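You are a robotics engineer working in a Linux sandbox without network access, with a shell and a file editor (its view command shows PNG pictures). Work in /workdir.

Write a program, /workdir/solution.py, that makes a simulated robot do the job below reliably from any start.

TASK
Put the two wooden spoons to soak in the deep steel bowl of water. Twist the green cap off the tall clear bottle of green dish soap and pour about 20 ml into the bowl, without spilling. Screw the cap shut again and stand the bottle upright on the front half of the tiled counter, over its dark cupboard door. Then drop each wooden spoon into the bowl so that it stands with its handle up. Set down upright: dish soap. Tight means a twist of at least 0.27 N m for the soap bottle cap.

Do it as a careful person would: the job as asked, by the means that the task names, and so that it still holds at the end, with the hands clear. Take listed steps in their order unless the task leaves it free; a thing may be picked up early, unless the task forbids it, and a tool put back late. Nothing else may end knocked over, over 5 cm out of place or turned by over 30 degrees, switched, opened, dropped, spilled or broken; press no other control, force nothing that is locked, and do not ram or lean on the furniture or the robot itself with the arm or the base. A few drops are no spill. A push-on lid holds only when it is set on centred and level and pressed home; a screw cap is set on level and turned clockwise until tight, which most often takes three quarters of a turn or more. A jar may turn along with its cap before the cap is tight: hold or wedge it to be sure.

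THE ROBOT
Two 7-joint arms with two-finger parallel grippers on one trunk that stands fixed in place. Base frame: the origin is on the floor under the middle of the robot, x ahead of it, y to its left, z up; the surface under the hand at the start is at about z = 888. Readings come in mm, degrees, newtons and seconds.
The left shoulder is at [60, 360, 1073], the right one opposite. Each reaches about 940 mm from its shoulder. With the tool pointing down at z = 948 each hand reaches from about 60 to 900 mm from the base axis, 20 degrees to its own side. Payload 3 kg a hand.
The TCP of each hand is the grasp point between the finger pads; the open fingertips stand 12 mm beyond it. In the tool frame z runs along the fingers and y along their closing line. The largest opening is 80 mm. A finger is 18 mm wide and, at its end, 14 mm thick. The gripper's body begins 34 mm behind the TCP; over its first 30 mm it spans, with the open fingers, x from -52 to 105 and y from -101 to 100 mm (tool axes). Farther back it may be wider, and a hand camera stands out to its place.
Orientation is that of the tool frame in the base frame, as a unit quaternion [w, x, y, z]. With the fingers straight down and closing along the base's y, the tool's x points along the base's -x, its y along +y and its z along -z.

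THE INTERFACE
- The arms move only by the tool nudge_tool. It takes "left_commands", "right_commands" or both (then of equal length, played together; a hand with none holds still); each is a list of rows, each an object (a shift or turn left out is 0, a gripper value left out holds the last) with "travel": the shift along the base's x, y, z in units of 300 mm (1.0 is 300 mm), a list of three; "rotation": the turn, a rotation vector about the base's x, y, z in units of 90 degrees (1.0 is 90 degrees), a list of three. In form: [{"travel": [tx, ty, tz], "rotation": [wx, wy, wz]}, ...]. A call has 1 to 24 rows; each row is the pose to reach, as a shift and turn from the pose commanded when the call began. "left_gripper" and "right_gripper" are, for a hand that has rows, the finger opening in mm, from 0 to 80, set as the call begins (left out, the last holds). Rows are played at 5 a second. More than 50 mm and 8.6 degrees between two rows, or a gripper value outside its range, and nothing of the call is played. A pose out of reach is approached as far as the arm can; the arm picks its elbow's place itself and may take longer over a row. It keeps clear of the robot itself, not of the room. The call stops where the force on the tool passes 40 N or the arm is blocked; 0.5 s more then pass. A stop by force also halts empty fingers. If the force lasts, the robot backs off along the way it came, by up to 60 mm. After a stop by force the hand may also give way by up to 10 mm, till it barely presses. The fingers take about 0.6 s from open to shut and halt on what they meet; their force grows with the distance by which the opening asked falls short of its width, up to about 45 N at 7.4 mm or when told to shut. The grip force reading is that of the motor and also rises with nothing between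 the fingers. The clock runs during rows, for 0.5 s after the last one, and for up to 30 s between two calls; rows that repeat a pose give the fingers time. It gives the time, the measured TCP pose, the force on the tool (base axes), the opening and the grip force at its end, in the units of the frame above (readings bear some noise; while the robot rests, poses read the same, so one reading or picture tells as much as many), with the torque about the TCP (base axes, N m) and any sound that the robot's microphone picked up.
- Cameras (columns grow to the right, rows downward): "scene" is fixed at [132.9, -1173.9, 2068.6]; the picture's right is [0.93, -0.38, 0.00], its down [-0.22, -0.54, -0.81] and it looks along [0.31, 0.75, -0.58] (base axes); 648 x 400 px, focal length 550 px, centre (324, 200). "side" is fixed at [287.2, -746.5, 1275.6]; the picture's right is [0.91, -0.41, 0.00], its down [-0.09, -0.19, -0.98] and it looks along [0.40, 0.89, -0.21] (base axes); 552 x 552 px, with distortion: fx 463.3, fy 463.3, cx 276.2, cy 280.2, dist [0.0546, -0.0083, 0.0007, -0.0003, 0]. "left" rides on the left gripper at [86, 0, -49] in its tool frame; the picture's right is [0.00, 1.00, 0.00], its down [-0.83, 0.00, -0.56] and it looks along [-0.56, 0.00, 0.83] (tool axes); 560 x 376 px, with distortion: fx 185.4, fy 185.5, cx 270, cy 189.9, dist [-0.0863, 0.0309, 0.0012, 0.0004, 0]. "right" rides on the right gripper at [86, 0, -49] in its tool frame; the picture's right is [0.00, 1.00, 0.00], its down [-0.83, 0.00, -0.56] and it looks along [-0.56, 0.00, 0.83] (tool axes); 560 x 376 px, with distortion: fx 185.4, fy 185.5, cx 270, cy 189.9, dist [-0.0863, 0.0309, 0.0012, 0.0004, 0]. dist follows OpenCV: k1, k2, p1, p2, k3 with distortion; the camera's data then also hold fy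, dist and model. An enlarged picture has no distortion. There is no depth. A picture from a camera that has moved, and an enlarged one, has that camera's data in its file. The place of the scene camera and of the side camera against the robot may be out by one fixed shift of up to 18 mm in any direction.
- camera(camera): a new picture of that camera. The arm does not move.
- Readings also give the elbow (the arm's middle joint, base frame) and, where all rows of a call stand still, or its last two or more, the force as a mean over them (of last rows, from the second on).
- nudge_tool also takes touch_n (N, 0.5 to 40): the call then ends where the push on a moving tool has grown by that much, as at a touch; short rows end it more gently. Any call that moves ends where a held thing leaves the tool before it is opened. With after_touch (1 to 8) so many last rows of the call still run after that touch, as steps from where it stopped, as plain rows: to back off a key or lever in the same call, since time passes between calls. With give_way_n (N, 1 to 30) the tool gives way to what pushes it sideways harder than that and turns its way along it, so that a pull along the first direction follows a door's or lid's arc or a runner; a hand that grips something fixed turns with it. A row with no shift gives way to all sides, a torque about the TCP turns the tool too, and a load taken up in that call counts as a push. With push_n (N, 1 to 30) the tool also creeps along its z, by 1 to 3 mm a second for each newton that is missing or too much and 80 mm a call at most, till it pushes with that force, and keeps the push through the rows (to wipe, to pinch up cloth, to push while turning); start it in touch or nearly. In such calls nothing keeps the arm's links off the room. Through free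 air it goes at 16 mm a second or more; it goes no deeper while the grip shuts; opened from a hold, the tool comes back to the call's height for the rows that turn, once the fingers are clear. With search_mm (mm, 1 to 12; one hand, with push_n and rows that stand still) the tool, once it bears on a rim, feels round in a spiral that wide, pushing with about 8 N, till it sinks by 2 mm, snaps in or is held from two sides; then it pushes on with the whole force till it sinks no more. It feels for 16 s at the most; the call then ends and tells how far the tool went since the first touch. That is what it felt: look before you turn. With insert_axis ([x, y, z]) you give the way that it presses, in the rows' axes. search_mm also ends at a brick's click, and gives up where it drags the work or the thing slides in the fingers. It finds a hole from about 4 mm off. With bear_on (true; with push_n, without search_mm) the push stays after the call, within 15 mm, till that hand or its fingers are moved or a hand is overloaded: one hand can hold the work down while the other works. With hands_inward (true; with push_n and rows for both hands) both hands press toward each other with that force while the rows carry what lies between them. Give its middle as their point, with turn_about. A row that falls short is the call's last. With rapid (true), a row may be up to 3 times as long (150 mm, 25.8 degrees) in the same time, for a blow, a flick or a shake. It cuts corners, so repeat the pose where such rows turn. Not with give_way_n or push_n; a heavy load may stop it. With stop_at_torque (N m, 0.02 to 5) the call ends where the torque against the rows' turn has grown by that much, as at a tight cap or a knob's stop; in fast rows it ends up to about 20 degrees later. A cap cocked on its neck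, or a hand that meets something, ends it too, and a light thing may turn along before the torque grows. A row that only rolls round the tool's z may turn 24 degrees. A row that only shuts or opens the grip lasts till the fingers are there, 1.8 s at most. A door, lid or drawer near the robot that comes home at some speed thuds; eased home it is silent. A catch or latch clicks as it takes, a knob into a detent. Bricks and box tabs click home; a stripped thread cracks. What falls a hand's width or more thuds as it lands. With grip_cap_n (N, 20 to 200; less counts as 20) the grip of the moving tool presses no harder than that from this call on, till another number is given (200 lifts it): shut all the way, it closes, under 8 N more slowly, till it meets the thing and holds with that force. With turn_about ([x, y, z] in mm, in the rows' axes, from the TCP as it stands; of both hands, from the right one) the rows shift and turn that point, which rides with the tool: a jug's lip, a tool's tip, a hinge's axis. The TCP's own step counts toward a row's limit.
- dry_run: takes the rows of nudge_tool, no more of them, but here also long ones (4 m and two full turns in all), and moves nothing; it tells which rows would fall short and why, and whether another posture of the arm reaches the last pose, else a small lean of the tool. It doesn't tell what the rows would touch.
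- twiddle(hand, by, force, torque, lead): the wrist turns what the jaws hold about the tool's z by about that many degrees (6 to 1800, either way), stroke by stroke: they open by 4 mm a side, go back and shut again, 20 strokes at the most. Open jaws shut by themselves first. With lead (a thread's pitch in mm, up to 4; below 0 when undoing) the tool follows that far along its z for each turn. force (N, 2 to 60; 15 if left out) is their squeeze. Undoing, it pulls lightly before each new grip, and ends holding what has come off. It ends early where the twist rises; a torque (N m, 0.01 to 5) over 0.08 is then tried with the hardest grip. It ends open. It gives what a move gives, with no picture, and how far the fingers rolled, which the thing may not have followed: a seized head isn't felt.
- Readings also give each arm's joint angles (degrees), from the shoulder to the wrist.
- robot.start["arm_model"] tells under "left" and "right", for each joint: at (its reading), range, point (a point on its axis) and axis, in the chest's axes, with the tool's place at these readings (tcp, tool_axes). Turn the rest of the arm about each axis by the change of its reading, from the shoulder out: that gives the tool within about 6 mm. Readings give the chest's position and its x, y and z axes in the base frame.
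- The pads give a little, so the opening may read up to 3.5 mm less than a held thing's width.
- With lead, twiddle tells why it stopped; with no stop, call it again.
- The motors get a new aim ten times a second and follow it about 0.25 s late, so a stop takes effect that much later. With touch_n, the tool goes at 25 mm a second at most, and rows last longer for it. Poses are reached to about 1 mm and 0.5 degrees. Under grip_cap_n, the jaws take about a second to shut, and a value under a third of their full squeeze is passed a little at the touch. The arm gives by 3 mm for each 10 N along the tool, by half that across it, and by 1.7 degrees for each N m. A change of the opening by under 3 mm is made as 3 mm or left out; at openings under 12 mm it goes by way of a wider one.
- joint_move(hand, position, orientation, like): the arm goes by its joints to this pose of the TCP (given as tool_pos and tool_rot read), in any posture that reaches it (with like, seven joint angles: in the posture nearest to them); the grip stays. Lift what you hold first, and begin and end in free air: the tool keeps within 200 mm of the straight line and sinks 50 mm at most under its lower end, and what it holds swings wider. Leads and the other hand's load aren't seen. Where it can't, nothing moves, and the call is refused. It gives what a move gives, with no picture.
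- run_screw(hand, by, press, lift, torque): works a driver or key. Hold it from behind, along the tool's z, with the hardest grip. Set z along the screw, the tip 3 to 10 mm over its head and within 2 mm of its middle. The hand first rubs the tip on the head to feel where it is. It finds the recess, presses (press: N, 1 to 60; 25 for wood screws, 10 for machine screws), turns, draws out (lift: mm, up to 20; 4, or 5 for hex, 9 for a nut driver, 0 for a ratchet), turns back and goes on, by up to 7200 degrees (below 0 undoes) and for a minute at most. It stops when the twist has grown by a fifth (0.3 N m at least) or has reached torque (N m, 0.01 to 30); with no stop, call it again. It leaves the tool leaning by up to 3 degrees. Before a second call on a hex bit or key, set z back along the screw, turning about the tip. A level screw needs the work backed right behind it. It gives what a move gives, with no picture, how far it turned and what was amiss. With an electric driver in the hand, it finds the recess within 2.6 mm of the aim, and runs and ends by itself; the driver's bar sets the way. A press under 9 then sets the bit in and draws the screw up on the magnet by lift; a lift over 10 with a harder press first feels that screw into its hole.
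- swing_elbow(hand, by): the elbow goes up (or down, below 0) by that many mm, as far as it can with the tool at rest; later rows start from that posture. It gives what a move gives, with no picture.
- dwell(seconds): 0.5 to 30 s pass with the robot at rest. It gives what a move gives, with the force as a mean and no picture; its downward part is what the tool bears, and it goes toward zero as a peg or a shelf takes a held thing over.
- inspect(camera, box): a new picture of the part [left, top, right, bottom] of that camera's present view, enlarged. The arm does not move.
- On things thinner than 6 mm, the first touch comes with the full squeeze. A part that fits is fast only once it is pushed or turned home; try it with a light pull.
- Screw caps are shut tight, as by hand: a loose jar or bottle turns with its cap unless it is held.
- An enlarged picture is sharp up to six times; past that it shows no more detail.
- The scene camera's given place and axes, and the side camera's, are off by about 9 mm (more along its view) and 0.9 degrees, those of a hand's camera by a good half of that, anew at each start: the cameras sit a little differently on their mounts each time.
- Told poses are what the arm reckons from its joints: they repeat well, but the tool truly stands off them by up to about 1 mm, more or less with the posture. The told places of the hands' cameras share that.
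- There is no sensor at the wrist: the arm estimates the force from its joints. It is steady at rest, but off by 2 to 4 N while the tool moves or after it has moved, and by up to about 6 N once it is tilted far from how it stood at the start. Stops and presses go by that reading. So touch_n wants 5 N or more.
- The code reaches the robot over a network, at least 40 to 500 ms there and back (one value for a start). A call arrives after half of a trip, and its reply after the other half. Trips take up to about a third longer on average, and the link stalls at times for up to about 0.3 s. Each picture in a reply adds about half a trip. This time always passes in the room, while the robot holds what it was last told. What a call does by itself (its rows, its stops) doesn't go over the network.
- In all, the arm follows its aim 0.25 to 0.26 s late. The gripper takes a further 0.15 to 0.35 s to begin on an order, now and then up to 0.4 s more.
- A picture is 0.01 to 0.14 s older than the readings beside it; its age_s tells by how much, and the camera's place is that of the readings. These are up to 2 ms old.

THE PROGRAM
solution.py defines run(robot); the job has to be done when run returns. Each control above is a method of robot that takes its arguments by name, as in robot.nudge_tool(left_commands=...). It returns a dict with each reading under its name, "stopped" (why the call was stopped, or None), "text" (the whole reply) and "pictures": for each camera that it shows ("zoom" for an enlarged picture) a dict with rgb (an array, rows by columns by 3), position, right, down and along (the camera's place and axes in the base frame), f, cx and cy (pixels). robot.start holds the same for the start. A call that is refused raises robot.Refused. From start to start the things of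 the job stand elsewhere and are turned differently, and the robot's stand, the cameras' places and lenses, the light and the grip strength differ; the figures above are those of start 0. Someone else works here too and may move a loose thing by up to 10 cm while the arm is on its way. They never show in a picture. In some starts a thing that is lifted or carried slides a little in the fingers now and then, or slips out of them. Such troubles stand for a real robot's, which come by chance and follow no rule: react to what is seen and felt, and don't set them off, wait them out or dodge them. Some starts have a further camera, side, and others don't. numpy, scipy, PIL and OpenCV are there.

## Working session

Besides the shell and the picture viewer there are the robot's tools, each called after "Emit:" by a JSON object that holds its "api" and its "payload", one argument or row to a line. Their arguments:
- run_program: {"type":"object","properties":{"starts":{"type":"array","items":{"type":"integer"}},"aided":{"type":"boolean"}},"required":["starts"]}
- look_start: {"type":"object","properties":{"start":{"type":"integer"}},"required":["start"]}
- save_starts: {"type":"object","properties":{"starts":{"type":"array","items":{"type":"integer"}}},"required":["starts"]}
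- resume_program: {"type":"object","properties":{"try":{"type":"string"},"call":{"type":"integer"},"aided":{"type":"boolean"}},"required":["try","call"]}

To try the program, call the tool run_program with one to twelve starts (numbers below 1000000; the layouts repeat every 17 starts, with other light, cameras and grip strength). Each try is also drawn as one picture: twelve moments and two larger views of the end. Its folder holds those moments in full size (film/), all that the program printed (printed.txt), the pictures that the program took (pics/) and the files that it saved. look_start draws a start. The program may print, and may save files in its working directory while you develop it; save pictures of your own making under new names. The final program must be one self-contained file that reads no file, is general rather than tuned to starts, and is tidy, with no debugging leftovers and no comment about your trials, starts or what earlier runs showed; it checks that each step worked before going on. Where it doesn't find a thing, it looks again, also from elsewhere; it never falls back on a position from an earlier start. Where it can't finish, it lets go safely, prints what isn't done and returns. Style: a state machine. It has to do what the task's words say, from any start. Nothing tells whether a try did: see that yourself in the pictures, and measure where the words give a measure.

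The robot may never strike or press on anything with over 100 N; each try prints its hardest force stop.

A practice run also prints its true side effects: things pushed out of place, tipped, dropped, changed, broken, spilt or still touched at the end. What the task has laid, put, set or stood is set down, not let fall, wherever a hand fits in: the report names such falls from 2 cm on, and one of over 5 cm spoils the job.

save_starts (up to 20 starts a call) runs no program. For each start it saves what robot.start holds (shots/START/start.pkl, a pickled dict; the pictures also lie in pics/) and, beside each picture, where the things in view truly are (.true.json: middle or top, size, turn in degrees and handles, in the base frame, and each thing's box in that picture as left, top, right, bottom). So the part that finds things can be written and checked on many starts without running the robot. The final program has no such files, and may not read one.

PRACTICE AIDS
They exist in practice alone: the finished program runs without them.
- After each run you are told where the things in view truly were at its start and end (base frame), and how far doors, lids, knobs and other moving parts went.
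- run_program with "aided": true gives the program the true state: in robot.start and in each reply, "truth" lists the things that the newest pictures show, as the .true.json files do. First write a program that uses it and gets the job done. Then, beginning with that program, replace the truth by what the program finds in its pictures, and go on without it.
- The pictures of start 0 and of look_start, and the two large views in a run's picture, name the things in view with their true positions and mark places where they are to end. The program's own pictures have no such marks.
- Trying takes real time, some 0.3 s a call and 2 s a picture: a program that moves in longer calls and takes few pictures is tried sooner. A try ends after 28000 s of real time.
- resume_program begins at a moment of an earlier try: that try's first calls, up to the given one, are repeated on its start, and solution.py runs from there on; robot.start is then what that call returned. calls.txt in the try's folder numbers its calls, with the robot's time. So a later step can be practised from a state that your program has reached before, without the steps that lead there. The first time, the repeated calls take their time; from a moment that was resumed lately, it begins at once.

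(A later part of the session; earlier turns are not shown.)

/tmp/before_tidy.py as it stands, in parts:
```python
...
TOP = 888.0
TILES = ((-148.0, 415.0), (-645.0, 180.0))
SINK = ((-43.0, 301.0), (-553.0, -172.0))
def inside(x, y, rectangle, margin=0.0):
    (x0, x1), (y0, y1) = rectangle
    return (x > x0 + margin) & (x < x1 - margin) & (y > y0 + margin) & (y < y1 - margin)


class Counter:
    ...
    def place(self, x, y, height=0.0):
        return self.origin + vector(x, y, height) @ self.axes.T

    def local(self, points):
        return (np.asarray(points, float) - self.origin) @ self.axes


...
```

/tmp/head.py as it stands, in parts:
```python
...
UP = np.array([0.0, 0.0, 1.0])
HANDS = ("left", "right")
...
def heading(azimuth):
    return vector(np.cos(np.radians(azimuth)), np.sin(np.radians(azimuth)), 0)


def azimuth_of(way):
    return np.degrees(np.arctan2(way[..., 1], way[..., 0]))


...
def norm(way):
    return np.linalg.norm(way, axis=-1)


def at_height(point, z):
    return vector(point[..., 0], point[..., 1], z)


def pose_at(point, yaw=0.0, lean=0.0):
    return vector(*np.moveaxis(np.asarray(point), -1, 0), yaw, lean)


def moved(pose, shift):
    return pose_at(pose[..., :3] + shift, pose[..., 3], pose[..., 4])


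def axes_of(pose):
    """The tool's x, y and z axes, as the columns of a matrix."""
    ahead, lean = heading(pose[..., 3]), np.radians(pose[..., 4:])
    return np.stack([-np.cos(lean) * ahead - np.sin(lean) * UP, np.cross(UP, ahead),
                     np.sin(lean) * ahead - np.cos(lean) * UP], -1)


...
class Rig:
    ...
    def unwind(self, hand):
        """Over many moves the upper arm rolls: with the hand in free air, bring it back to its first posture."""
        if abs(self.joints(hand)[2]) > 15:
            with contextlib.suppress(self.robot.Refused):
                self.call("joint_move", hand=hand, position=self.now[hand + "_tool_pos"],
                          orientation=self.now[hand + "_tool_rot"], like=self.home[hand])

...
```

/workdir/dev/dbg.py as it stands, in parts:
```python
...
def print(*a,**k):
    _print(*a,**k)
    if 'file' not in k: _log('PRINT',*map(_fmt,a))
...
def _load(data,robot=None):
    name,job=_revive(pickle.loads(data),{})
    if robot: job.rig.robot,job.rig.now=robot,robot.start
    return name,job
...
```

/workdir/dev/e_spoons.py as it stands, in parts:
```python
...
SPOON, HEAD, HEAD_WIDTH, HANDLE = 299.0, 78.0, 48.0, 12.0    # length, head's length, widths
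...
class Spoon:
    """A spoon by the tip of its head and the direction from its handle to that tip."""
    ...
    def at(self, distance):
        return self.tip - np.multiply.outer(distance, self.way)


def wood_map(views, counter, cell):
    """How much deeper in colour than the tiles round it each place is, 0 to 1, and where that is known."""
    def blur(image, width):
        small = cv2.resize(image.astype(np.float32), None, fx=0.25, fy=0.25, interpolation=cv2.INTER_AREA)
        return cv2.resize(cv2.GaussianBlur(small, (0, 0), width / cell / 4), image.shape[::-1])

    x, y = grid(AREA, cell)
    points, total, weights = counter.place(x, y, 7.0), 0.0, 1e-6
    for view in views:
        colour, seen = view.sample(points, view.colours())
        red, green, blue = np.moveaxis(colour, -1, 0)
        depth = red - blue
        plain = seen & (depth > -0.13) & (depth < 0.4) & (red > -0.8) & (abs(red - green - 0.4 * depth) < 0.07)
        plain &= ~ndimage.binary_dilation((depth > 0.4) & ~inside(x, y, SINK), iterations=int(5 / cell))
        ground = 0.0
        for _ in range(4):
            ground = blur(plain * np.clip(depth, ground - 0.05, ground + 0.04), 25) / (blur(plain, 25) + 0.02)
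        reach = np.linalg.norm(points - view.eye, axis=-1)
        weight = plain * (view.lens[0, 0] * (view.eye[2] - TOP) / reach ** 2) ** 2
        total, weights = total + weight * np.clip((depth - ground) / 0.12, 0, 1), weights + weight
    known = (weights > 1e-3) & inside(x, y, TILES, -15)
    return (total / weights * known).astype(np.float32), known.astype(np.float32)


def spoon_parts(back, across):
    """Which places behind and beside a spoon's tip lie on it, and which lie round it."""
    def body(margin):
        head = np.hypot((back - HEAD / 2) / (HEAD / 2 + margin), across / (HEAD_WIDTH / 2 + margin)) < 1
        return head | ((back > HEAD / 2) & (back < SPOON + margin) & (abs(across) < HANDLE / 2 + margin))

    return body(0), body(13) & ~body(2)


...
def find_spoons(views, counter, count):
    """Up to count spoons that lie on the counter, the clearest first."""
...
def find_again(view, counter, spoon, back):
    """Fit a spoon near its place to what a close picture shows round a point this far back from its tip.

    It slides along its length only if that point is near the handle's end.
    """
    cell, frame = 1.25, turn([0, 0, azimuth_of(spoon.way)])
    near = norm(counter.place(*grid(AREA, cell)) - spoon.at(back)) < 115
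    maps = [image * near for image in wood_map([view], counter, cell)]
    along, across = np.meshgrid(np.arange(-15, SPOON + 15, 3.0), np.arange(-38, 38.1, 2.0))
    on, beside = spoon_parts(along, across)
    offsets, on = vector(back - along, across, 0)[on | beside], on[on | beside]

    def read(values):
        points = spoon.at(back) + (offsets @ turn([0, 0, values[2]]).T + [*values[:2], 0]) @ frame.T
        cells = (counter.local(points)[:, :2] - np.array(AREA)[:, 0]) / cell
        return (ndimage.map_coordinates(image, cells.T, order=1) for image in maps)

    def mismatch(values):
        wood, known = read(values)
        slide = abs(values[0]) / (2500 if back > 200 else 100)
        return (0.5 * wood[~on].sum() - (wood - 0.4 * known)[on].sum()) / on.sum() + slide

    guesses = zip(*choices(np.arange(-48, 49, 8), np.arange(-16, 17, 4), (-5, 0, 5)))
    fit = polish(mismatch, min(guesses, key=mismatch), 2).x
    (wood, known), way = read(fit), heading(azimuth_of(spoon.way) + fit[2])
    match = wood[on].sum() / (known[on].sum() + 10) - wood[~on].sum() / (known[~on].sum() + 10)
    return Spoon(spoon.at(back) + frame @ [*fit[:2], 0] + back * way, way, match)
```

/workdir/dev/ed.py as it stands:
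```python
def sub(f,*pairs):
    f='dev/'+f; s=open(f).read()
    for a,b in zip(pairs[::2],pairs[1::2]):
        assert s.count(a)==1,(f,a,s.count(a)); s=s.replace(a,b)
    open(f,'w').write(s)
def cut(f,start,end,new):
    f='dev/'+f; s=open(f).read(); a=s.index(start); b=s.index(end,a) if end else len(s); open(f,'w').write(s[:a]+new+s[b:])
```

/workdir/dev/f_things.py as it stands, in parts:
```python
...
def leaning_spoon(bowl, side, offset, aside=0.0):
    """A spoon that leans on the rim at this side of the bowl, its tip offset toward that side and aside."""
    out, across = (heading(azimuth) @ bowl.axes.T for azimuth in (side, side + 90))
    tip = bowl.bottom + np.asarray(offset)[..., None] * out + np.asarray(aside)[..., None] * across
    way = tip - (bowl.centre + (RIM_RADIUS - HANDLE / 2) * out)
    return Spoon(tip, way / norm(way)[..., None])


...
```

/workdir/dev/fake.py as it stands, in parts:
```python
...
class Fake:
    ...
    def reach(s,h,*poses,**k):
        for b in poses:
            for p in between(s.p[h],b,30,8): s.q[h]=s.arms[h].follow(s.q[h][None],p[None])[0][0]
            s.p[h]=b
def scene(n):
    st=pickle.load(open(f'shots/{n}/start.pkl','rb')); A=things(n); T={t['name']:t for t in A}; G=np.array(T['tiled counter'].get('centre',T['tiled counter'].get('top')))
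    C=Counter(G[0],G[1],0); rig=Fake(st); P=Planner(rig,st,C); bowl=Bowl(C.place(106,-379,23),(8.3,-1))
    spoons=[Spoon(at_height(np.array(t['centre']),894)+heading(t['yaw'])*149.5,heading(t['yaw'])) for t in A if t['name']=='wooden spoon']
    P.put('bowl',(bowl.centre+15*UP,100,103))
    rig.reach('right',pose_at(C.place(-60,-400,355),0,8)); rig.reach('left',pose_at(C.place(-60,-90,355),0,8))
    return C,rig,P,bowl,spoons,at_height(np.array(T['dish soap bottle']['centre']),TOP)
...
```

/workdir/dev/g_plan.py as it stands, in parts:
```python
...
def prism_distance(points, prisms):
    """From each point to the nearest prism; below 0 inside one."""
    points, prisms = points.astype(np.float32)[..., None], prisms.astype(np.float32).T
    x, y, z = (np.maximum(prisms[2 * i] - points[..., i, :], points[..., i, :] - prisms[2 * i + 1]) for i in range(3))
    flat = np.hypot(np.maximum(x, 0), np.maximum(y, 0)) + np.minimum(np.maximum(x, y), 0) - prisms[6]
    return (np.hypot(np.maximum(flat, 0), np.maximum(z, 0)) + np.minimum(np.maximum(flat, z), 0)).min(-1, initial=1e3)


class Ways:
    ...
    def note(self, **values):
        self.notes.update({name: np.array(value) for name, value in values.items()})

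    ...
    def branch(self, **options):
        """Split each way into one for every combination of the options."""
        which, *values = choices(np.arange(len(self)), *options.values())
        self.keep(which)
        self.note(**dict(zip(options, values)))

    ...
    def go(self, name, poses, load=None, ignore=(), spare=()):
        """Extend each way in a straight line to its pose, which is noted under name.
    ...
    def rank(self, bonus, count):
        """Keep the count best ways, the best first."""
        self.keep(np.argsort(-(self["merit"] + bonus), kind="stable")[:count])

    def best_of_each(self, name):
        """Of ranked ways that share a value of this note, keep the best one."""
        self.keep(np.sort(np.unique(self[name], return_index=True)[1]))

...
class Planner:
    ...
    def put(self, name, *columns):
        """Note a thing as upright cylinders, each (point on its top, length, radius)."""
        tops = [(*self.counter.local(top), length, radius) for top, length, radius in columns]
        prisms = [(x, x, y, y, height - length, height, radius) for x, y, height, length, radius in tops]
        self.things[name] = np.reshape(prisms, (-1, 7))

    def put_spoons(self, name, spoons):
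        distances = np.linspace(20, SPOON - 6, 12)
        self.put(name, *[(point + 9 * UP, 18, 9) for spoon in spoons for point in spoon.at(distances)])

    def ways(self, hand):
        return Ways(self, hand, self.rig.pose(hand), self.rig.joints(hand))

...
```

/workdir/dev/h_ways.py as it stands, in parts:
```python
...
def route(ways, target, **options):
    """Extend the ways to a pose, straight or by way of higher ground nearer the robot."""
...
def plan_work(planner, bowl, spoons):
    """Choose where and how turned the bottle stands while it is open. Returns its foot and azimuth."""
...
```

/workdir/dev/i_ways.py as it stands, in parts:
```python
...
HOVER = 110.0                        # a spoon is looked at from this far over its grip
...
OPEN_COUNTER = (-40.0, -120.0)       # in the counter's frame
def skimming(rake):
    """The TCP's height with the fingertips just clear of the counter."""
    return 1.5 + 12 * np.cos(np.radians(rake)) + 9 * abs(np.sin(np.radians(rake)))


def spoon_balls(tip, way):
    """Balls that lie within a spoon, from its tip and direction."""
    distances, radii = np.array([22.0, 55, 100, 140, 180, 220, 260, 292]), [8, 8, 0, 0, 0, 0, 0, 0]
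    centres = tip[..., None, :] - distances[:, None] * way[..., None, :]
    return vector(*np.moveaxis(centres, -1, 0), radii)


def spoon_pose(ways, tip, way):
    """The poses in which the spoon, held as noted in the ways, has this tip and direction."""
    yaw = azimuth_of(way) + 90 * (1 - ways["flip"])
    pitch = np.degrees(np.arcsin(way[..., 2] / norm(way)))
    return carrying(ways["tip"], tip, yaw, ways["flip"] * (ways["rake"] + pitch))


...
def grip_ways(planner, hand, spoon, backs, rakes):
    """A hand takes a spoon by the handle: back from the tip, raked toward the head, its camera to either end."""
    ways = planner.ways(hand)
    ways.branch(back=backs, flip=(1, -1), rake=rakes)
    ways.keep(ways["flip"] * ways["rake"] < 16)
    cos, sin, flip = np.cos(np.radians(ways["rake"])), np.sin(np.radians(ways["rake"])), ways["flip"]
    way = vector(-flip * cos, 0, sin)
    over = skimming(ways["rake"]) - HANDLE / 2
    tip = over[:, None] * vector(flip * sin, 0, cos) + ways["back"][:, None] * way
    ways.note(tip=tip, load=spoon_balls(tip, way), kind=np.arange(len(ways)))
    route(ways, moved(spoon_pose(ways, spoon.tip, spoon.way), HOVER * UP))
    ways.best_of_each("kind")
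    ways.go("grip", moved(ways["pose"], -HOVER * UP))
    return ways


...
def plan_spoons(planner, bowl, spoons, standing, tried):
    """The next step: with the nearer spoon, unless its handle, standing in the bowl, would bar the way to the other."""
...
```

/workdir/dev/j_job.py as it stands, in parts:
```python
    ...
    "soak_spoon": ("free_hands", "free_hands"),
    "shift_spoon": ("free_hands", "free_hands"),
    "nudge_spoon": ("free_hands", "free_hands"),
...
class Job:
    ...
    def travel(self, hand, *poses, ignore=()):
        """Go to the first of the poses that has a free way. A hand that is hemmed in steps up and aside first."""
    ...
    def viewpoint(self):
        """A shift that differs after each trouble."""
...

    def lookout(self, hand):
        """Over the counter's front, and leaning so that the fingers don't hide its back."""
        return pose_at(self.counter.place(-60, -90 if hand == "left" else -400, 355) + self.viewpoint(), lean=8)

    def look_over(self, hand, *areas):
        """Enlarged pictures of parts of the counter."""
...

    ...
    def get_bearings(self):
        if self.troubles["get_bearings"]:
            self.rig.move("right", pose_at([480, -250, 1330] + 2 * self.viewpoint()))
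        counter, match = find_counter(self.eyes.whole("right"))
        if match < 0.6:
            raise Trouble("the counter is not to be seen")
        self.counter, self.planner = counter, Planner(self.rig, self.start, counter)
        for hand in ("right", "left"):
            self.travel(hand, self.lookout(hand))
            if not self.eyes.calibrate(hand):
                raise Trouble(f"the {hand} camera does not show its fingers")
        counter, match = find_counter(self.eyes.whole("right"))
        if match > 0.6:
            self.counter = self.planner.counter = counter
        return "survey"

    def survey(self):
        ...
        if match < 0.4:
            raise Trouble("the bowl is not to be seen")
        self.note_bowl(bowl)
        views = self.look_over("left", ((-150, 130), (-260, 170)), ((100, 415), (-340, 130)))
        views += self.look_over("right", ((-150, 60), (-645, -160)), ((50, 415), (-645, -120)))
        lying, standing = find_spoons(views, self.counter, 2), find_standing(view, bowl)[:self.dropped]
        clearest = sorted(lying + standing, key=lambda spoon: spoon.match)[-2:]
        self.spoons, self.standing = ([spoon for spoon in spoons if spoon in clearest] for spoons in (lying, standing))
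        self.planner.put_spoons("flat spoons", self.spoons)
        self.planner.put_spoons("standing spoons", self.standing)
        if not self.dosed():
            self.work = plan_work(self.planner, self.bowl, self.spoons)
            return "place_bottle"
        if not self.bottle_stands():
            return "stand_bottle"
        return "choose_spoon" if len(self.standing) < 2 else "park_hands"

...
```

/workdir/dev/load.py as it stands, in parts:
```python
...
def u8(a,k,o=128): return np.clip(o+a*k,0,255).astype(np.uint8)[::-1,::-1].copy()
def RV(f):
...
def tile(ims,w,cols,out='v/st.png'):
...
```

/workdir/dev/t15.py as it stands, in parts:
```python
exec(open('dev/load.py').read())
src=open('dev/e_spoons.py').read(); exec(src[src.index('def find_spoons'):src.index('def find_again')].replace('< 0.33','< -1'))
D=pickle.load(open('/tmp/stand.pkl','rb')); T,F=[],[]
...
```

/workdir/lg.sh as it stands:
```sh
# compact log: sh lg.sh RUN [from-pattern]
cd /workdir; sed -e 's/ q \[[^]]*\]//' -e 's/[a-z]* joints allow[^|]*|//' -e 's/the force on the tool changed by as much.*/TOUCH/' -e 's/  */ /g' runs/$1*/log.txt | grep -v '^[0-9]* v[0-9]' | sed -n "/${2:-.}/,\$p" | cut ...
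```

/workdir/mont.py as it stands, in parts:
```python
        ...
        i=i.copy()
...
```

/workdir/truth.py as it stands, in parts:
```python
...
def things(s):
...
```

```bash
cd /workdir; cat > dev/dose.py <<'E'
import glob,re,sys,numpy as np
for f in sorted(sum((glob.glob(f'runs/{a}*/log.txt') for a in sys.argv[1:]),[])):
    ev=[]; L=open(f).read().split('\n')
    for i,l in enumerate(L):
        if l.startswith('===== bring_back'):
            k=[x for x in L[i-3:i] if ' nudge r' in x]; ev.append('n%d'%(int(re.search(r'nudge r(\d+)',k[-1])[1])-11) if k else 'B')
        elif 'find_soap' in l:
            m=re.search(r'\(([\d.]+)',l)
            if m: ev.append('%.1f'%float(m[1]))
        elif l.strip().startswith('label'):
            m=re.search(r'\], (-?[\d.]+),',l); e=('p%.0f'%float(m[1])).replace('p-0','p0')
            if ev[-1]!=e: ev.append(e)
    print(f[5:-8],' '.join(ev))
E
python3 dev/dose.py 047; for s in 1024 1031 1032 1033 1034 1036; do grep -h find_mount runs/034_start$s/log.txt runs/047_start$s/log.txt | sed 's/find_mount//; s/ *//' | tr '\n' ' ' | sed 's/[0-9.]*s //g'; echo; done; grep -h find_spoons runs/047*/log.txt | grep -o 'm 0\.[0-9]*' | sort | tr '\n' ' ' | sed 's/m 0//g'; echo; grep -h 'find_counter' runs/047*/log.txt | cut -c17-70 | paste - -; sh lg.sh 047_start31014 . 220 | grep -B7 -A8 'passed\|40 N\|force on the tool' | grep -v TOUCH | head -50
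```

```text
047_start1024 58.8 58.9 59.5 p0 n4 p0 44.1 p0 n2 p0 40.5
047_start1031 59.4 59.6 60.9 p0 n4 p0 44.1 p0 n2 p0 40.7
047_start1032 60.3 60.4 60.0 p0 n4 p0 45.2 p0 n2 p0 40.8
047_start1033 60.1 59.8 60.2 p0 n4 p0 44.3 p0 n2 p3 41.1
047_start1034 58.9 59.1 59.5 p0 n4 p1 42.3 42.6 p0 n2 p7 35.2 34.8 34.5
047_start1036 60.1 61.0 60.9 p0 n4 p0 45.9 p0 n2 p0 41.9
047_start31014 59.2 59.5 59.6 p0 n4 p0 42.9 p0 n2 p0 39.6
047_start52009 59.1 59.5 60.0 p1 n4 p1 44.8 p-1 n2 p0 40.6
([ 2.4 -0.2  2.2], 0.88) ([-3.3 -0.8 11.2], 0.74) ([ 1.6 -0.2  2.4], 0.75) ([-1.1 -0.2  9.6], 0.77) 
([-3.   0.2  3.3], 0.88) ([-4.7 -0.4  0.3], 0.67) ([-2.6  0.2  2.6], 0.66) ([-5.7 -0.7  1.6], 0.76) 
([-0.8 -1.6  1. ], 0.87) ([ 2.8 -1.7 -1.6], 0.78) ([ 1.2 -1.6  0.1], 0.75) ([ 4.1 -2.5 -2.4], 0.77) 
([-5.4  1.7  1.8], 0.88) ([4.9 6.  3.6], 0.84) ([-4.4  1.7  1. ], 0.78) ([4.1 6.3 3.3], 0.74) 
([7.2 2.2 0. ], 0.85) ([  5.4   4.9 -10.7], 0.92) ([7.2 2.2 0.2], 0.75) ([  5.4   4.9 -10.9], 0.75) 
([ 4.9  1.5 -5.8], 0.85) ([-0.   4.4 -5.8], 0.88) ([ 5.4  1.7 -6.2], 0.79) ([ 1.2  4.9 -7.2], 0.77) 
.33 .36 .42 .44 .48 .50 .51 .55 .56 .58 .68 .68 .69 .69 .70 .71 .73 .74 .74 .74 .74 .75 .75 .75 .75 .76 .76 .76 .76 .76 .76 .77 .77 .78 .78 .79 .79 .79 .80 .80 .80 .80 .80 .81 .81 .81 .81 .81 .82 .82 .82 .82 .83 .83 .83 .84 .84 .85 .86 
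 (Counter[737.  252.8 888. ] -0.9, 0.83) 1.0s	 (Counter[730.7 253.2 888. ] 0.1, 0.89) 1.6s
 (Counter[734.8 194.1 888. ] 0.0, 0.90) 0.8s	 (Counter[733.8 196.6 888. ] -0.1, 0.89) 0.9s
 (Counter[682.2 255.9 888. ] -0.5, 0.90) 0.8s	 (Counter[683.5 254.1 888. ] -0.5, 0.90) 0.7s
 (Counter[626.  193.7 888. ] -0.0, 0.89) 1.2s	 (Counter[634.6 198.1 888. ] -0.6, 0.89) 0.8s
 (Counter[748.4 148.2 888. ] -0.2, 0.89) 1.0s	 (Counter[739.7 152.1 888. ] -0.4, 0.90) 0.7s
 (Counter[627.  209.5 888. ] -0.3, 0.89) 0.8s	 (Counter[630.2 206.5 888. ] -0.3, 0.90) 0.7s
 (Counter[430.9 153.4 888. ] 0.1, 0.73) 0.8s	 (Counter[419.5 151.3 888. ] 1.1, 0.87) 0.9s
 (Counter[427.9 151.4 888. ] 0.4, 0.89) 0.9s	 (Counter[424.5 152.2 888. ] 0.4, 0.88) 1.3s
192 t395 nudge r4 {'right_gripper': 45.0} [ 694. -21.5 1011.7 136. 0. ] F [-1.5 0.9 -0.6] w 45.0 
 find_again Spoon[738.4 -58.3 894. ] az -43 p -0 m 0.69 0.3s
 find_again Spoon[737.3 -57. 894. ] az 136 p -0 m 0.34 0.3s
194 t398 nudge r5 [697.7 -20.5 926.5 136.5 -0.3] F [ 0. 0.6 -1. ] w 45.0 
 find_again Spoon[774.6 -94.5 894. ] az -44 p -0 m 0.54 0.5s
 find_again Spoon[737.6 -59. 894. ] az 133 p -0 m 0.34 0.4s
196 t401 nudge r7 {'touch_n': 8} [698.6 -20.4 903.1 136.5 -0.3] F [-2.5 0. 3.9] w 45.3 
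197 t402 nudge r3 {'right_gripper': 0.0} [698.6 -20.5 903. 136.3 0.1] F [-1.6 0.5 -0.1] w 32.7 stops so far: 1, the hardest at 40 N | stopped in row 1 (right hand): the force on the tool passed its limit at 40 N (the rea
 truth ('spoon', ([739, -61, 898], -45, 6))
198 t403 nudge r2 [698.3 -20.9 904.4 136.4 -0.1] F [-1.4 1.1 -1.4] w 32.7 stops so far: 1, the hardest at 40 N
199 t405 nudge r3 {'right_gripper': 0.0} [698.1 -21. 904.5 136.1 -0.1] F [-2.3 0.7 -1.4] w 10.8 stops so far: 1, the hardest at 40 N
 truth ('spoon', ([738, -61, 898], -44, 5))
200 t406 nudge r6 [698.1 -20.8 956.3 137.1 0. ] F [-1.8 0.3 -1.8] w 0.0 stops so far: 1, the hardest at 40 N | stopped in row 5 (right hand): the held thing left the tool; the commanded pose is now the measured one
 truth ('spoon', ([735, -60, 898], -44, 1))
PRINT soak spoon: the right hand did not arrive (stopped in row 5 (right hand): the held thing left the tool; the commanded pose is now the measured one)
===== free_hands 200
201 t408 nudge r3 {'right_gripper': 6.0} [698.1 -20.7 956.4 137.1 0. ] F [-1.8 0.4 -1.7] w 6.0 stops so far: 1, the hardest at 40 N
202 t410 nudge r3 {'right_gripper': 40.0} [698.1 -20.7 956.4 137.1 0. ] F [-1.8 0.4 -1.8] w 39.9 stops so far: 1, the hardest at 40 N
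203 t412 nudge r7 [ 698.5 -20. 1046.6 137.1 -0. ] F [-2. -0.1 -1.2] w 39.9 stops so far: 1, the hardest at 40 N
===== survey 203
204 t416 nudge r20 [ 367.7 -195.1 1227.3 -0.2 8.1] F [-0.3 0.7 -0.5] w 39.9 stops so far: 1, the hardest at 40 N
205 t418 nudge r2 [ 366.7 -194.4 1228.6 0.1 8. ] F [-0.1 0.5 -1. ] w 39.9 stops so far: 1, the hardest at 40 N
206 t418 joint r0 {'position': [366.7, -194.4, 1228.6], 'orientation': [0.07, -0.001, 0.998, 0.0], 'like': [5.6, -7.5, 4.5, 87.3, 0.6, 100.2, 10.1]} [ 366.6 -194.2 1228.6 0.1 8. ] F [-1. 0.9 -0.6] w 39.9 
207 t422 nudge l12 [ 361.6 114.9 1228. 359.9 7.8] F [-0.9 -0.2 -0.1] w 70.5 stops so far: 1, the hardest at 40 N
208 t423 joint l0 {'position': [361.6, 114.9, 1228.0], 'orientation': [0.068, 0.001, 0.998, 0.001], 'like': [12.4, -16.6, 11.5, 98.0, 3.3, 98.4, 23.8]} [ 361.8 115. 1227.8 359.9 7.8] F [-0.2 -1.2 -0.5] w 70.5 
 find_foot [487.5 199.3 888. ] 0.1s
 find_bowl (Bowl[ 524.8 -227.7 910. ][ 7.6 -3.4], 0.71) 0.4s
 find_spoons (Spoon[734.5 -58.6 894. ] az -44 p -0 m 0.51) 2.2s
 find_standing (Spoon[ 497.1 -154.8 894.9] az -46 p 59 m 0.56) 1.0s
===== choose_spoon 215
216 t431 nudge l12 [ 288.8 399.6 1300.1 360.1 0.1] F [ 0.3 0.4 -0.8] w 70.5 stops so far: 1, the hardest at 40 N
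217 t434 nudge r11 [ 289.4 -450.1 1300.1 -0.2 0.2] F [-2. 0.8 -1.4] w 39.9 stops so far: 1, the hardest at 40 N
 plan_spoons state=soak_spoon hand=right spoon=Spoon[734.5 -58.6 894. ] az -44 p -0 m 0.51 merit=0.42 back=205 flip=-1 rake=0 side=60 gap=20 1.8s
===== soak_spoon 217
218 t440 nudge r20 {'right_gripper': 45.0} [ 694.8 -19.7 1011.4 135.7 -0.1] F [-2.1 0.7 -0.5] w 45.0 stops so far: 1, the hardest at 40 N
 truth ('bottle', ([805, 228, 1008], 170, 0))
 find_again Spoon[735. -57.3 894. ] az -43 p -0 m 0.70 0.4s
 find_again Spoon[736.1 -57. 894. ] az 135 p -0 m 0.32 0.4s
220 t443 nudge r5 [694.6 -19.4 926.7 136.8 -0.4] F [-2.7 0.2 -1.1] w 45.0 stops so far: 1, the hardest at 40 N
 find_again Spoon[746.6 -68.4 894. ] az -43 p -0 m 0.53 0.3s
 find_again Spoon[735.3 -56.9 894. ] az 135 p -0 m 0.27 0.4s
222 t445 nudge r4 {'right_gripper': 45.0} [ 695.1 -19.7 1012.3 135.5 0.3] F [-2.6 0.4 -0.9] w 45.0 stops so far: 1, the hardest at 40 N
 find_again Spoon[736.9 -57.8 894. ] az -43 p -0 m 0.71 0.4s
 find_again Spoon[736. -57.1 894. ] az 135 p -0 m 0.32 0.3s
224 t448 nudge r5 [696.2 -19.8 924.9 137.1 0. ] F [-1.5 1. -0.3] w 45.0 stops so far: 1, the hardest at 40 N
 find_again Spoon[742.8 -64.6 894. ] az -44 p -0 m 0.51 0.5s
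 find_again Spoon[736.9 -57.7 894. ] az 134 p -0 m 0.28 0.4s
226 t451 nudge r6 {'touch_n': 8} [696.1 -20.3 903. 137.1 0. ] F [-2.6 1.3 1.9] w 45.0 stops so far: 1, the hardest at 40 N
227 t453 nudge r3 {'right_gripper': 0.0} [696.4 -20.1 903. 136.9 -0. ] F [-2.9 1.2 1.7] w 10.8 stops so far: 1, the hardest at 40 N
 truth ('spoon', ([736, -59, 898], -43, 2))
```

```bash
cd /workdir && grep -H find_spoons runs/047*/log.txt | grep 'm 0\.[345]' | cut -c6-200; grep -h 'stopped in row 1' runs/047_start31014/log.txt | cut -c190-600; grep -E 'plan_spoons' runs/047_start{31014,52009}/log.txt | cut -c6-190
```

```text
047_start1036/log.txt:    find_spoons (Spoon[549.4 -28.2 894. ] az -111 p -0 m 0.82, Spoon[722.8 135.4 894. ] az 95 p -0 m 0.42) 2.2s
047_start31014/log.txt:    find_spoons (Spoon[ 362.6 -206.3  894. ] az -78 p -0 m 0.68, Spoon[778. -50. 894.] az -73 p -0 m 0.33) 2.4s
047_start31014/log.txt:    find_spoons (Spoon[ 362.7 -205.9  894. ] az -78 p -0 m 0.68, Spoon[777.7 -50.3 894. ] az -73 p -0 m 0.36) 1.2s
047_start31014/log.txt:    find_spoons (Spoon[ 362.9 -206.   894. ] az -78 p -0 m 0.70, Spoon[735.1 -61.4 894. ] az -44 p -0 m 0.55) 2.4s
047_start31014/log.txt:    find_spoons (Spoon[733.6 -60.8 894. ] az -45 p -0 m 0.50) 2.0s
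047_start31014/log.txt:    find_spoons (Spoon[734.5 -58.6 894. ] az -44 p -0 m 0.51) 2.2s
047_start52009/log.txt:    find_spoons (Spoon[ 362.7 -205.4  894. ] az -79 p -0 m 0.75, Spoon[778.8 -51.8 894. ] az -75 p -0 m 0.44) 3.3s
047_start52009/log.txt:    find_spoons (Spoon[ 362.9 -205.4  894. ] az -79 p -0 m 0.75, Spoon[778.3 -51.8 894. ] az -75 p -0 m 0.48) 5.3s
047_start52009/log.txt:    find_spoons (Spoon[ 362.7 -205.4  894. ] az -79 p -0 m 0.73, Spoon[736.8 -60.8 894. ] az -46 p -0 m 0.56) 2.3s
047_start52009/log.txt:    find_spoons (Spoon[736.7 -60.9 894. ] az -46 p -0 m 0.58) 2.1s
0.0] | stopped in row 11 (right hand): the force on the tool changed by as much as was asked; the commanded pose now lies on the row's line, as far along as the tool got
0.0] | stopped in row 11 (right hand): the force on the tool changed by as much as was asked; the commanded pose now lies on the row's line, as far along as the tool got
120.0] | stops so far: 1, the hardest at 40 N | stopped in row 1 (right hand): the force on the tool passed its limit at 40 N (the readings are from after the stop); the commanded pose is now the measured one
047_start31014/log.txt:    plan_spoons state=nudge_spoon hand=right spoon=Spoon[777.7 -50.3 894. ] az -73 p -0 m 0.36 merit=0.35 back=230 flip=1 rake=22 30.2s
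047_start31014/log.txt:    plan_spoons state=soak_spoon hand=right spoon=Spoon[ 362.9 -206.   894. ] az -78 p -0 m 0.70 merit=0.92 back=270 flip=1 rake=12 side=105 gap=20 4.2s
047_start31014/log.txt:    plan_spoons state=soak_spoon hand=right spoon=Spoon[733.6 -60.8 894. ] az -45 p -0 m 0.50 merit=0.46 back=205 flip=-1 rake=0 side=60 gap=20 1.8s
047_start31014/log.txt:    plan_spoons state=soak_spoon hand=right spoon=Spoon[734.5 -58.6 894. ] az -44 p -0 m 0.51 merit=0.42 back=205 flip=-1 rake=0 side=60 gap=20 1.8s
047_start52009/log.txt:    plan_spoons state=nudge_spoon hand=right spoon=Spoon[778.3 -51.8 894. ] az -75 p -0 m 0.48 merit=0.42 back=230 flip=1 rake=22 34.8s
047_start52009/log.txt:    plan_spoons state=soak_spoon hand=right spoon=Spoon[ 362.7 -205.4  894. ] az -79 p -0 m 0.73 merit=0.78 back=250 flip=1 rake=12 side=90 gap=20 4.8s
047_start52009/log.txt:    plan_spoons state=soak_spoon hand=right spoon=Spoon[736.7 -60.9 894. ] az -46 p -0 m 0.58 merit=0.49 back=205 flip=-1 rake=0 side=45 gap=20 1.8s
```

```bash
cd /workdir && python3 - <<'E'
exec(open('dev/load.py').read())
ims=[]
for d in ('runs/047_start31014','runs/047_start1036'):
    fs=sorted(glob.glob(d+'/v*look_over.pkl'))[:4]
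    job=_load(open(sorted(glob.glob(d+'/state_*.pkl'))[1],'rb').read())[1]; views=[RV(f) for f in fs]
    wood,known=wood_map(views,job.counter,1.25)
    ims+=[views[1].rgb[...,::-1],views[3].rgb[...,::-1],u8(wood*known+known*0.2,200,0)]
tile(ims,520,3)
E
```

```text
(no output)
```

View /workdir/v/st.png

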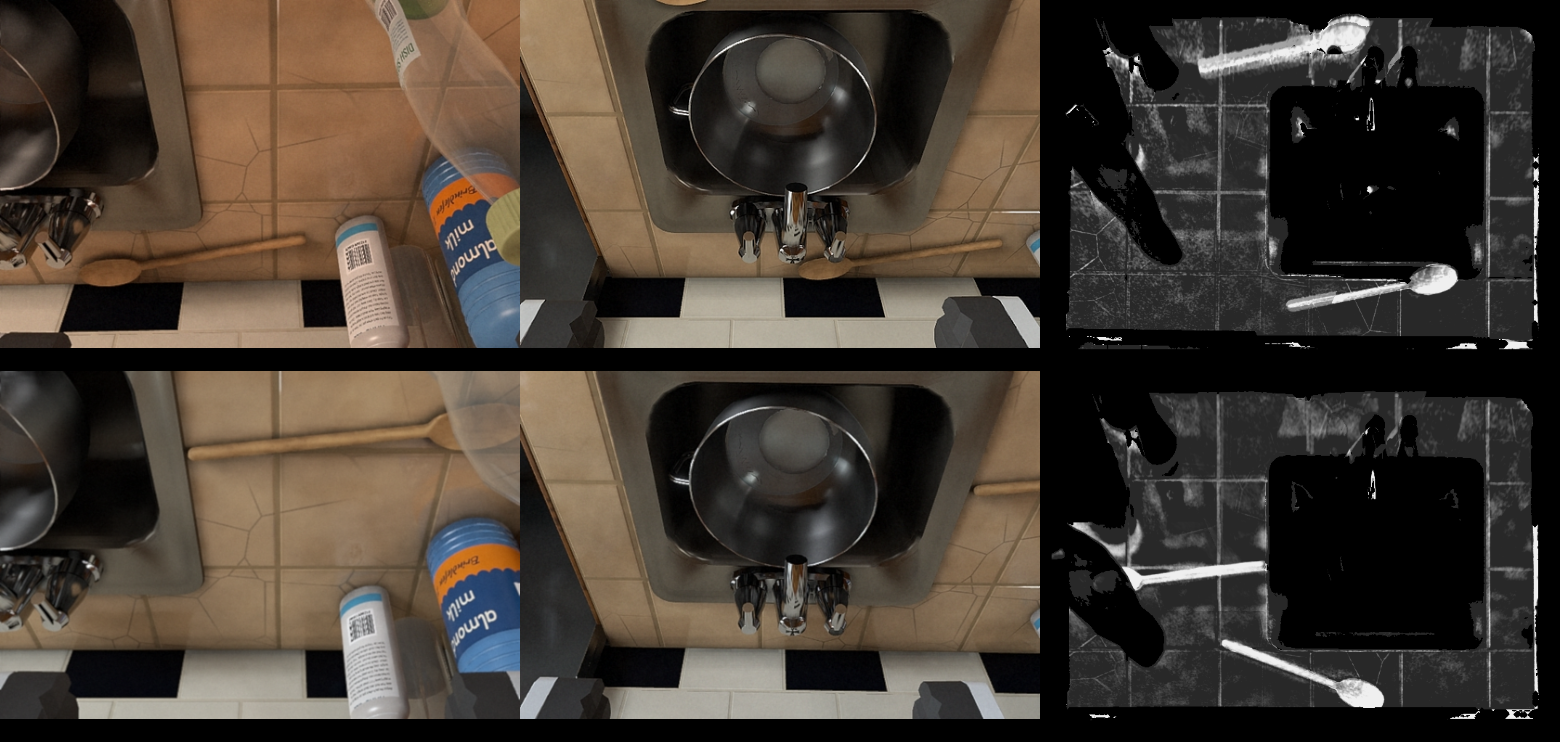

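```bash
cd /workdir && cat > /tmp/p17.py <<'E'
exec(open('dev/load.py').read())
src=open('dev/e_spoons.py').read().replace('< 0.33','< 0.0')
var={'base':src,'pow':src.replace('/ reach ** 2) ** 2','/ reach ** 2) ** 6'),'gap':src.replace('body(13) & ~body(2)','body(17) & ~body(6)')}
var['both']=var['pow'].replace('body(13) & ~body(2)','body(15) & ~body(4)')
exec(var[sys.argv[1]]); true=[];false=[]
for d in sorted(glob.glob('runs/047*')):
    fs=sorted(glob.glob(d+'/v*look_over.pkl')); job=_load(open(sorted(glob.glob(d+'/state_*.pkl'))[1],'rb').read())[1]
    ns=[l.count('Spoon[') for l in open(d+'/log.txt') if 'find_spoons' in l]
    for k,n in enumerate(ns):
        if k==1: continue
        sp=find_spoons([RV(f) for f in fs[4*k:4*k+4]],job.counter,n+1)
        true+=[(round(float(s.match),2),d[-5:],k) for s in sp[:n]]; false+=[(round(float(s.match),2),d[-5:],k) for s in sp[n:]]
print(sys.argv[1],'true',sorted(true)[:7],'\n  false',sorted(false)[-5:])
E
(python3 /tmp/p17.py base; python3 /tmp/p17.py pow) & (python3 /tmp/p17.py gap; python3 /tmp/p17.py both); wait
```

```text
base true [(0.33, '31014', 0), (0.42, 't1036', 0), (0.44, '52009', 0), (0.5, '31014', 3), (0.51, '31014', 4), (0.55, '31014', 2), (0.56, '52009', 2)] 
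  false [(0.23, 't1033', 4), (0.23, 't1033', 5), (0.23, 't1034', 3), (0.24, 't1031', 2), (0.24, 't1031', 3)]
gap true [(0.46, 't1036', 0), (0.51, '31014', 0), (0.61, '31014', 4), (0.62, '31014', 3), (0.62, '52009', 0), (0.63, '31014', 2), (0.64, '52009', 2)] 
  false [(0.23, 't1033', 4), (0.23, 't1033', 5), (0.23, 't1034', 3), (0.24, 't1031', 2), (0.24, 't1031', 3)]
pow true [(0.34, '31014', 0), (0.41, 't1036', 0), (0.45, '52009', 0), (0.5, '31014', 3), (0.51, '31014', 4), (0.55, '31014', 2), (0.56, '52009', 2)] 
  false [(0.23, 't1033', 4), (0.23, 't1033', 5), (0.23, 't1034', 3), (0.24, 't1031', 2), (0.24, 't1031', 3)]
both true [(0.41, '31014', 0), (0.44, 't1036', 0), (0.52, '52009', 0), (0.54, '31014', 4), (0.55, '31014', 3), (0.59, '31014', 2), (0.59, '52009', 2)] 
  false [(0.23, 't1033', 4), (0.23, 't1033', 5), (0.23, 't1034', 3), (0.24, 't1031', 2), (0.24, 't1031', 3)]
```

```bash
cd /workdir && python3 - <<'E'
exec(open('dev/ed.py').read())
sub('e_spoons.py','''def spoon_parts(back, across):
    """Which places behind and beside a spoon's tip lie on it, and which lie round it."""''','''def spoon_parts(back, across, blur):
    """Which places behind and beside a spoon's tip lie on it, and which lie round it, past its blurred outline."""''',
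'''body(0), body(13) & ~body(2)''','''body(0), body(blur + 11) & ~body(blur)''',
'''spoon_parts(back, across)
    return np.array''','''spoon_parts(back, across, 6)
    return np.array''','''spoon_parts(along, across)''','''spoon_parts(along, across, 2)''')
sub('j_job.py','''    def lookout(self, hand):
        """Over the counter's front, and leaning so that the fingers don't hide its back."""
        return pose_at(self.counter.place(-60, -90 if hand == "left" else -400, 355) + self.viewpoint(), lean=8)
''','''    def lookout(self, hand, lean=0.0):
        return pose_at(self.counter.place(-60, -90 if hand == "left" else -400, 350) + self.viewpoint(), lean=lean)
''','''            self.travel(hand, self.lookout(hand))
            self.rig.unwind(hand)
''','''            self.travel(hand, self.lookout(hand, lean=9))    # so the fingers don't hide the counter's back
            self.rig.unwind(hand)
''')
sub('i_ways.py','''    route(ways, moved(spoon_pose(ways, spoon.tip, spoon.way), HOVER * UP))
''','''    x, y, _ = planner.counter.local(spoon.at(ways["back"])).T
    ways.note(merit=np.where(inside(x, y, SINK, -15), 0.3, 1.0))    # the sink's raised edge catches the fingertips
    route(ways, moved(spoon_pose(ways, spoon.tip, spoon.way), HOVER * UP))
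''')
E
sed -i 's/,355),0,8)/,350),0,9)/g' dev/fake.py; (python3 dev/t5.py 0 1 2 3 4 5 6 7 > /tmp/t5a.txt 2>&1 & python3 dev/t5.py 8 9 10 11 12 13 14 15 16 > /tmp/t5b.txt 2>&1; wait); cat /tmp/t5a.txt /tmp/t5b.txt | tr -d '\n' | sed 's/L\([0-9]\)/\nL\1/g; s/  */ /g; s/G\[[^]]*\] foot\[[^]]*\]//g' | cut -c1-260
```

```text
L0  soak_ r [-116. -168.] -91 m1.00 d270 f-1 r12 s75 g20 shift l [237. -87.] -3 m0.57 d230 f-1 r0 lift55 draw0 soak_ r [ 20. -115.] 30 m0.62 d205 f-1 r0 s45 g20 17s
L1  soak_ r [ -86. -395.] 74 m0.68 d250 f1 r0 s60 g20 soak_ l [ 159. -114.] -171 m0.48 d205 f1 r-15 s45 g50 4s
L2  soak_ r [-116. -364.] -90 m1.00 d270 f-1 r12 s75 g20 shift l [227. -94.] 175 m0.72 d100 f1 r-30 lift55 draw120 soak_ r [ -95. -160.] -90 m1.00 d230 f-1 r0 s90 g20 16s
L3  soak_ r [ -84. -485.] 103 m0.97 d270 f-1 r12 s60 g20 shift l [ 146. -128.] 1 m0.90 d180 f-1 r15 lift55 draw240 soak_ r [ -95. -160.] 90 m0.53 d205 f1 r0 s45 g20 27s
L4  shift l [ -63. -239.] -87 m1.00 d230 f1 r0 lift55 draw0 soak_ r [ -95. -330.] -90 m1.00 d270 f-1 r12 s60 g50 shift l [ 189. -128.] -5 m1.00 d230 f-1 r15 lift55 draw0 soak_ r [ -95. -160.] 90 m0.46 d205 f1 r0 s45 g20 40s
L5  shift l [ -79. -261.] 70 m1.00 d100 f-1 r0 lift55 draw0 soak_ r [ -95. -330.] 90 m0.90 d270 f-1 r12 s75 g20 shift l [ 231. -136.] -12 m1.00 d270 f-1 r15 lift55 draw0 soak_ r [ -40. -115.] 60 m0.62 d205 f1 r0 s45 g20 27s
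L6  nudge r [ 353. -195.] -77 m0.22 d205 f1 r22 soak_ r [ -65. -356.] -79 m0.95 d270 f1 r12 s105 g20 soak_ r [ 309. -218.] -48 m0.56 d250 f-1 r0 s60 g20 36s
L7  soak_ r [ -97. -325.] 70 m0.80 d250 f1 r0 s75 g20 shift r [ 193. -150.] 178 m0.26 d100 f1 r-45 lift55 draw240 soak_ r [ -95. -330.] 90 m0.95 d270 f-1 r22 s120 g20 15s
L8  soak_ r [-124. -314.] 91 m1.00 d250 f-1 r22 s60 g20 shift r [135. -87.] -114 m0.32 d100 f-1 r-15 lift55 draw0 soak_ r [ -95. -330.] -90 m1.00 d230 f-1 r0 s90 g20 14s
L9  shift l [ 244. -138.] -177 m0.97 d100 f1 r-45 lift55 draw120 soak_ r [-132. -285.] -89 m1.00 d270 f-1 r12 s75 g20 shift r [ 20. -70.] -180 m0.97 d100 f1 r-45 lift55 draw240 soak_ r [ -95. -330.] 90 m0.90 d270 f-1 r12 s90 g20 33s
L10  soak_ r [ -91. -217.] 71 m0.58 d230 f1 r12 s75 g20 shift r [ 192. -119.] -176 m0.45 d100 f1 r-45 lift55 draw240 soak_ r [ -95. -330.] 90 m1.00 d270 f-1 r22 s105 g20 18s
L11  soak_ r [-131. -260.] 97 m0.76 d270 f-1 r12 s60 g50 shift l [ 178. -127.] 179 m1.00 d100 f1 r-30 lift55 draw0 soak_ r [ -95. -160.] -90 m0.61 d205 f-1 r0 s90 g20 11s
L12  shift l [-129. -202.] 84 m1.00 d100 f-1 r0 lift55 draw0 soak_ r [ -95. -330.] 90 m0.70 d270 f-1 r12 s75 g20 shift l [ 230. -140.] -17 m0.47 d230 f-1 r15 lift55 draw120 soak_ r [ -95. -330.] 90 m0.59 d250 f-1 r12 s45 g20 22s
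L13  shift l [-103. -350.] 108 m1.00 d135 f-1 r0 lift55 draw0 soak_ r [ -95. -160.] 90 m0.59 d230 f1 r12 s60 g50 shift l [148. -74.] -129 m0.53 d100 f-1 r0 lift55 draw240 soak_ r [ -95. -240.] 90 m0.63 d205 f1 r12 s105 g20 30s
L14  soak_ r [ -97. -419.] -73 m0.90 d270 f1 r-15 s60 g20 shift r [ 182. -111.] 14 m0.91 d270 f1 r15 lift55 draw0 soak_ r [ -40. -115.] 60 m0.53 d270 f1 r-15 s45 g20 20s
L15  soak_ r [-108. -269.] 94 m0.41 d250 f-1 r12 s45 g20 shift l [125. -41.] 85 m0.26 d180 f-1 r0 lift55 draw120 soak_ r [ -95. -330.] 90 m1.00 d270 f-1 r22 s75 g20 14s
L16  soak_ r [ -83. -233.] -111 m0.97 d270 f-1 r12 s60 g20 shift l [ 87. -19.] 97 m0.72 d270 f-1 r0 lift55 draw0 soak_ r [ -95. -330.] 90 m1.00 d270 f-1 r22 s105 g20 20s
```

```bash
cd /workdir && cat > dev/t6.py <<'E'
exec(open('dev/fake.py').read())
rng=np.random.default_rng(int(sys.argv[1]))
for n in list(range(17)):
    C,rig,P,bowl,spoons,B=scene(n); P.put_spoons('flat spoons',spoons); foot,az=plan_work(P,bowl,spoons)
    P.put("bottle", (foot + 215 * UP, 215, 40), (foot + 280 * UP, 70, 22)); P.put_spoons('flat spoons',[])
    for o in HANDS: rig.reach(o,pose_at([min(330,C.origin[0]-130), 400 if o == "left" else -450, 1300]))
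    near,far=sorted(spoons,key=lambda s:s.at(150)[0])
    for rep in range(2):
        P.put_spoons('flat spoons',[]); P.put_spoons('standing spoons',[])
        for _ in range(200):
            s=Spoon(far.tip+heading(rng.uniform(0,360))*rng.uniform(40,100),far.way); l=C.local(spoon_balls(s.tip,s.way)[:,:3])
            if (inside(l[:,0],l[:,1],TILES,10)&~inside(l[:,0],l[:,1],SINK,10)).all() and prism_distance(l,np.concatenate(list(P.things.values()))).min()>20: break
        else: continue
        left=[s]; tried=[]; standing=[leaning_spoon(bowl,rng.choice([45,60,75,105]),-35)]; line=''
        for k in range(6):
            if not left: break
            try: w=plan_spoons(P,bowl,left,standing,tried); state,sp,h=w['state'],w['spoon'],w['hand']
            except Trouble as e: line+=' FAIL'; break
            line+=f" {state[:3]}-{h[0]}{w['merit']:.2f}"; left=[]
            if state=='shift_spoon':
                tried.append(sp); tip=w['put'][:3]+axes_of(w['put'])@w['tip']; left=[Spoon(tip,heading(w['put'][3]-90*(1-w['flip'])))]
            elif state=='nudge_spoon':
                c=sp.at(w['back'])+(w['drawn']-w['grip'])[:3]*0.85; d=sp.at(50)-c; d/=norm(d); left=[Spoon(sp.at(50)+50*d,d)]
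        print(f'L{n}',C.local(s.at(150))[:2].round(),round(azimuth_of(s.way)),'st',round(azimuth_of(-standing[0].way)),line,'LEFT' if left else '',flush=True)
E
(timeout 560 python3 dev/t6.py 1 > /tmp/t6a.txt 2>&1 & timeout 560 python3 dev/t6.py 2 > /tmp/t6b.txt 2>&1; wait); cat /tmp/t6a.txt /tmp/t6b.txt | wc -l; cat /tmp/t6a.txt /tmp/t6b.txt | grep -E 'FAIL|LEFT|nud|0\.[01]|Error'
```

```text
68
L0 [157. -45.] -3 st 38  nud-l0.45 soa-r0.35 
L2 [244. -41.] 175 st 38  FAIL LEFT
L2 [ 216. -166.] 175 st 110  FAIL LEFT
L7 [234. -94.] 178 st 73  shi-r0.08 soa-r0.95 
L11 [ 198. -180.] 179 st 73  FAIL LEFT
L12 [211. -52.] -17 st 55  shi-l0.15 soa-r0.61 
L12 [232. -70.] -17 st 73  shi-l0.11 soa-r0.59 
L3 [106. -41.] 1 st 73  shi-l0.03 soa-r0.59 
L6 [ 333. -259.] -77 st 55  shi-r0.14 soa-r0.71 
L6 [ 359. -259.] -77 st 110  nud-r0.34 shi-l0.25 soa-r0.91 
L11 [251. -61.] 179 st 110  shi-l0.12 shi-l1.00 soa-r0.54 
```

```bash
cd /workdir && cat > /tmp/p18.py <<'E'
exec(open('dev/fake.py').read())
def nw(planner,hand,spoon,sign):
    ways, push = planner.ways(hand), np.cross(UP, spoon.way)
    push *= sign*np.sign(push @ (planner.counter.place(*OPEN_COUNTER) - spoon.at(SPOON / 2)))
    ways.branch(back=(39,110, 150, 180, 205, 230, 255, 280), flip=(1, -1), rake=(0, 12, 22, 40, 50), twist=(-90,-65,-40, -25, -12, 0, 12, 25,40,65,90))
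    ways.note(kind=np.arange(len(ways)))
    point = at_height(spoon.at(ways["back"]) - np.where(ways['back']<HEAD,44,24)[:,None] * push, TOP + 1 + skimming(ways["rake"]))
    yaw = azimuth_of(push) + 90 * (1 + ways["flip"]) + ways["twist"]
    route(ways, pose_at(point + HOVER * UP, yaw, ways["flip"] * ways["rake"]))
    ways.best_of_each("kind")
    ways.go("grip", moved(ways["pose"], -HOVER * UP)); ways.go("drawn", moved(ways["pose"], 100 * push)); ways.go("clear", moved(ways["pose"], 90 * UP))
    ways.rank(0,len(ways)); ways.best_of_each('back')
    return [(*[int(ways[k][i]) for k in ('back','flip','rake','twist')],round(float(ways['merit'][i]),2)) for i in range(len(ways))]
for n,x,y,az,side in ((2,244,-41,175,45),(2,216,-166,175,105),(11,198,-180,179,75)):
    C,rig,P,bowl,spoons,B=scene(n); P.put_spoons('flat spoons',spoons); foot,_=plan_work(P,bowl,spoons)
    P.put("bottle", (foot + 215 * UP, 215, 40), (foot + 280 * UP, 70, 22)); P.put_spoons('flat spoons',[])
    for o in HANDS: rig.reach(o,pose_at([min(330,C.origin[0]-130), 400 if o == "left" else -450, 1300]))
    s=Spoon(C.place(x,y,6)+149.5*heading(az),heading(az)); P.put_spoons('standing spoons',[leaning_spoon(bowl,side,-35)]); print(n,x,y)
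    for h in HANDS:
        g=grip_ways(P,h,s,(100,135,180,230,270),(-55,-45,-30,-15,0,15,30,45,55)); print('  grip',h,[(int(g['back'][i]),int(g['flip'][i]),int(g['rake'][i]),round(float(g['merit'][i]),2)) for i in range(len(g))][:6])
        for sg in (1,): print('  ',h,sg,nw(P,h,s,sg))
E
python3 /tmp/p18.py
```

```text
2 244 -41
  grip left [(135, 1, -30, 0.01)]
   left 1 [(39, -1, 50, -40, 0.35)]
  grip right []
   right 1 [(39, -1, 50, -40, 0.05)]
2 216 -166
  grip left [(135, 1, -45, 0.3), (100, 1, -30, 0.2)]
   left 1 [(39, 1, 22, 25, 0.17)]
  grip right [(100, 1, -30, 0.06)]
   right 1 []
11 198 -180
  grip left []
   left 1 [(39, 1, 22, 40, 0.57)]
  grip right []
   right 1 []
```

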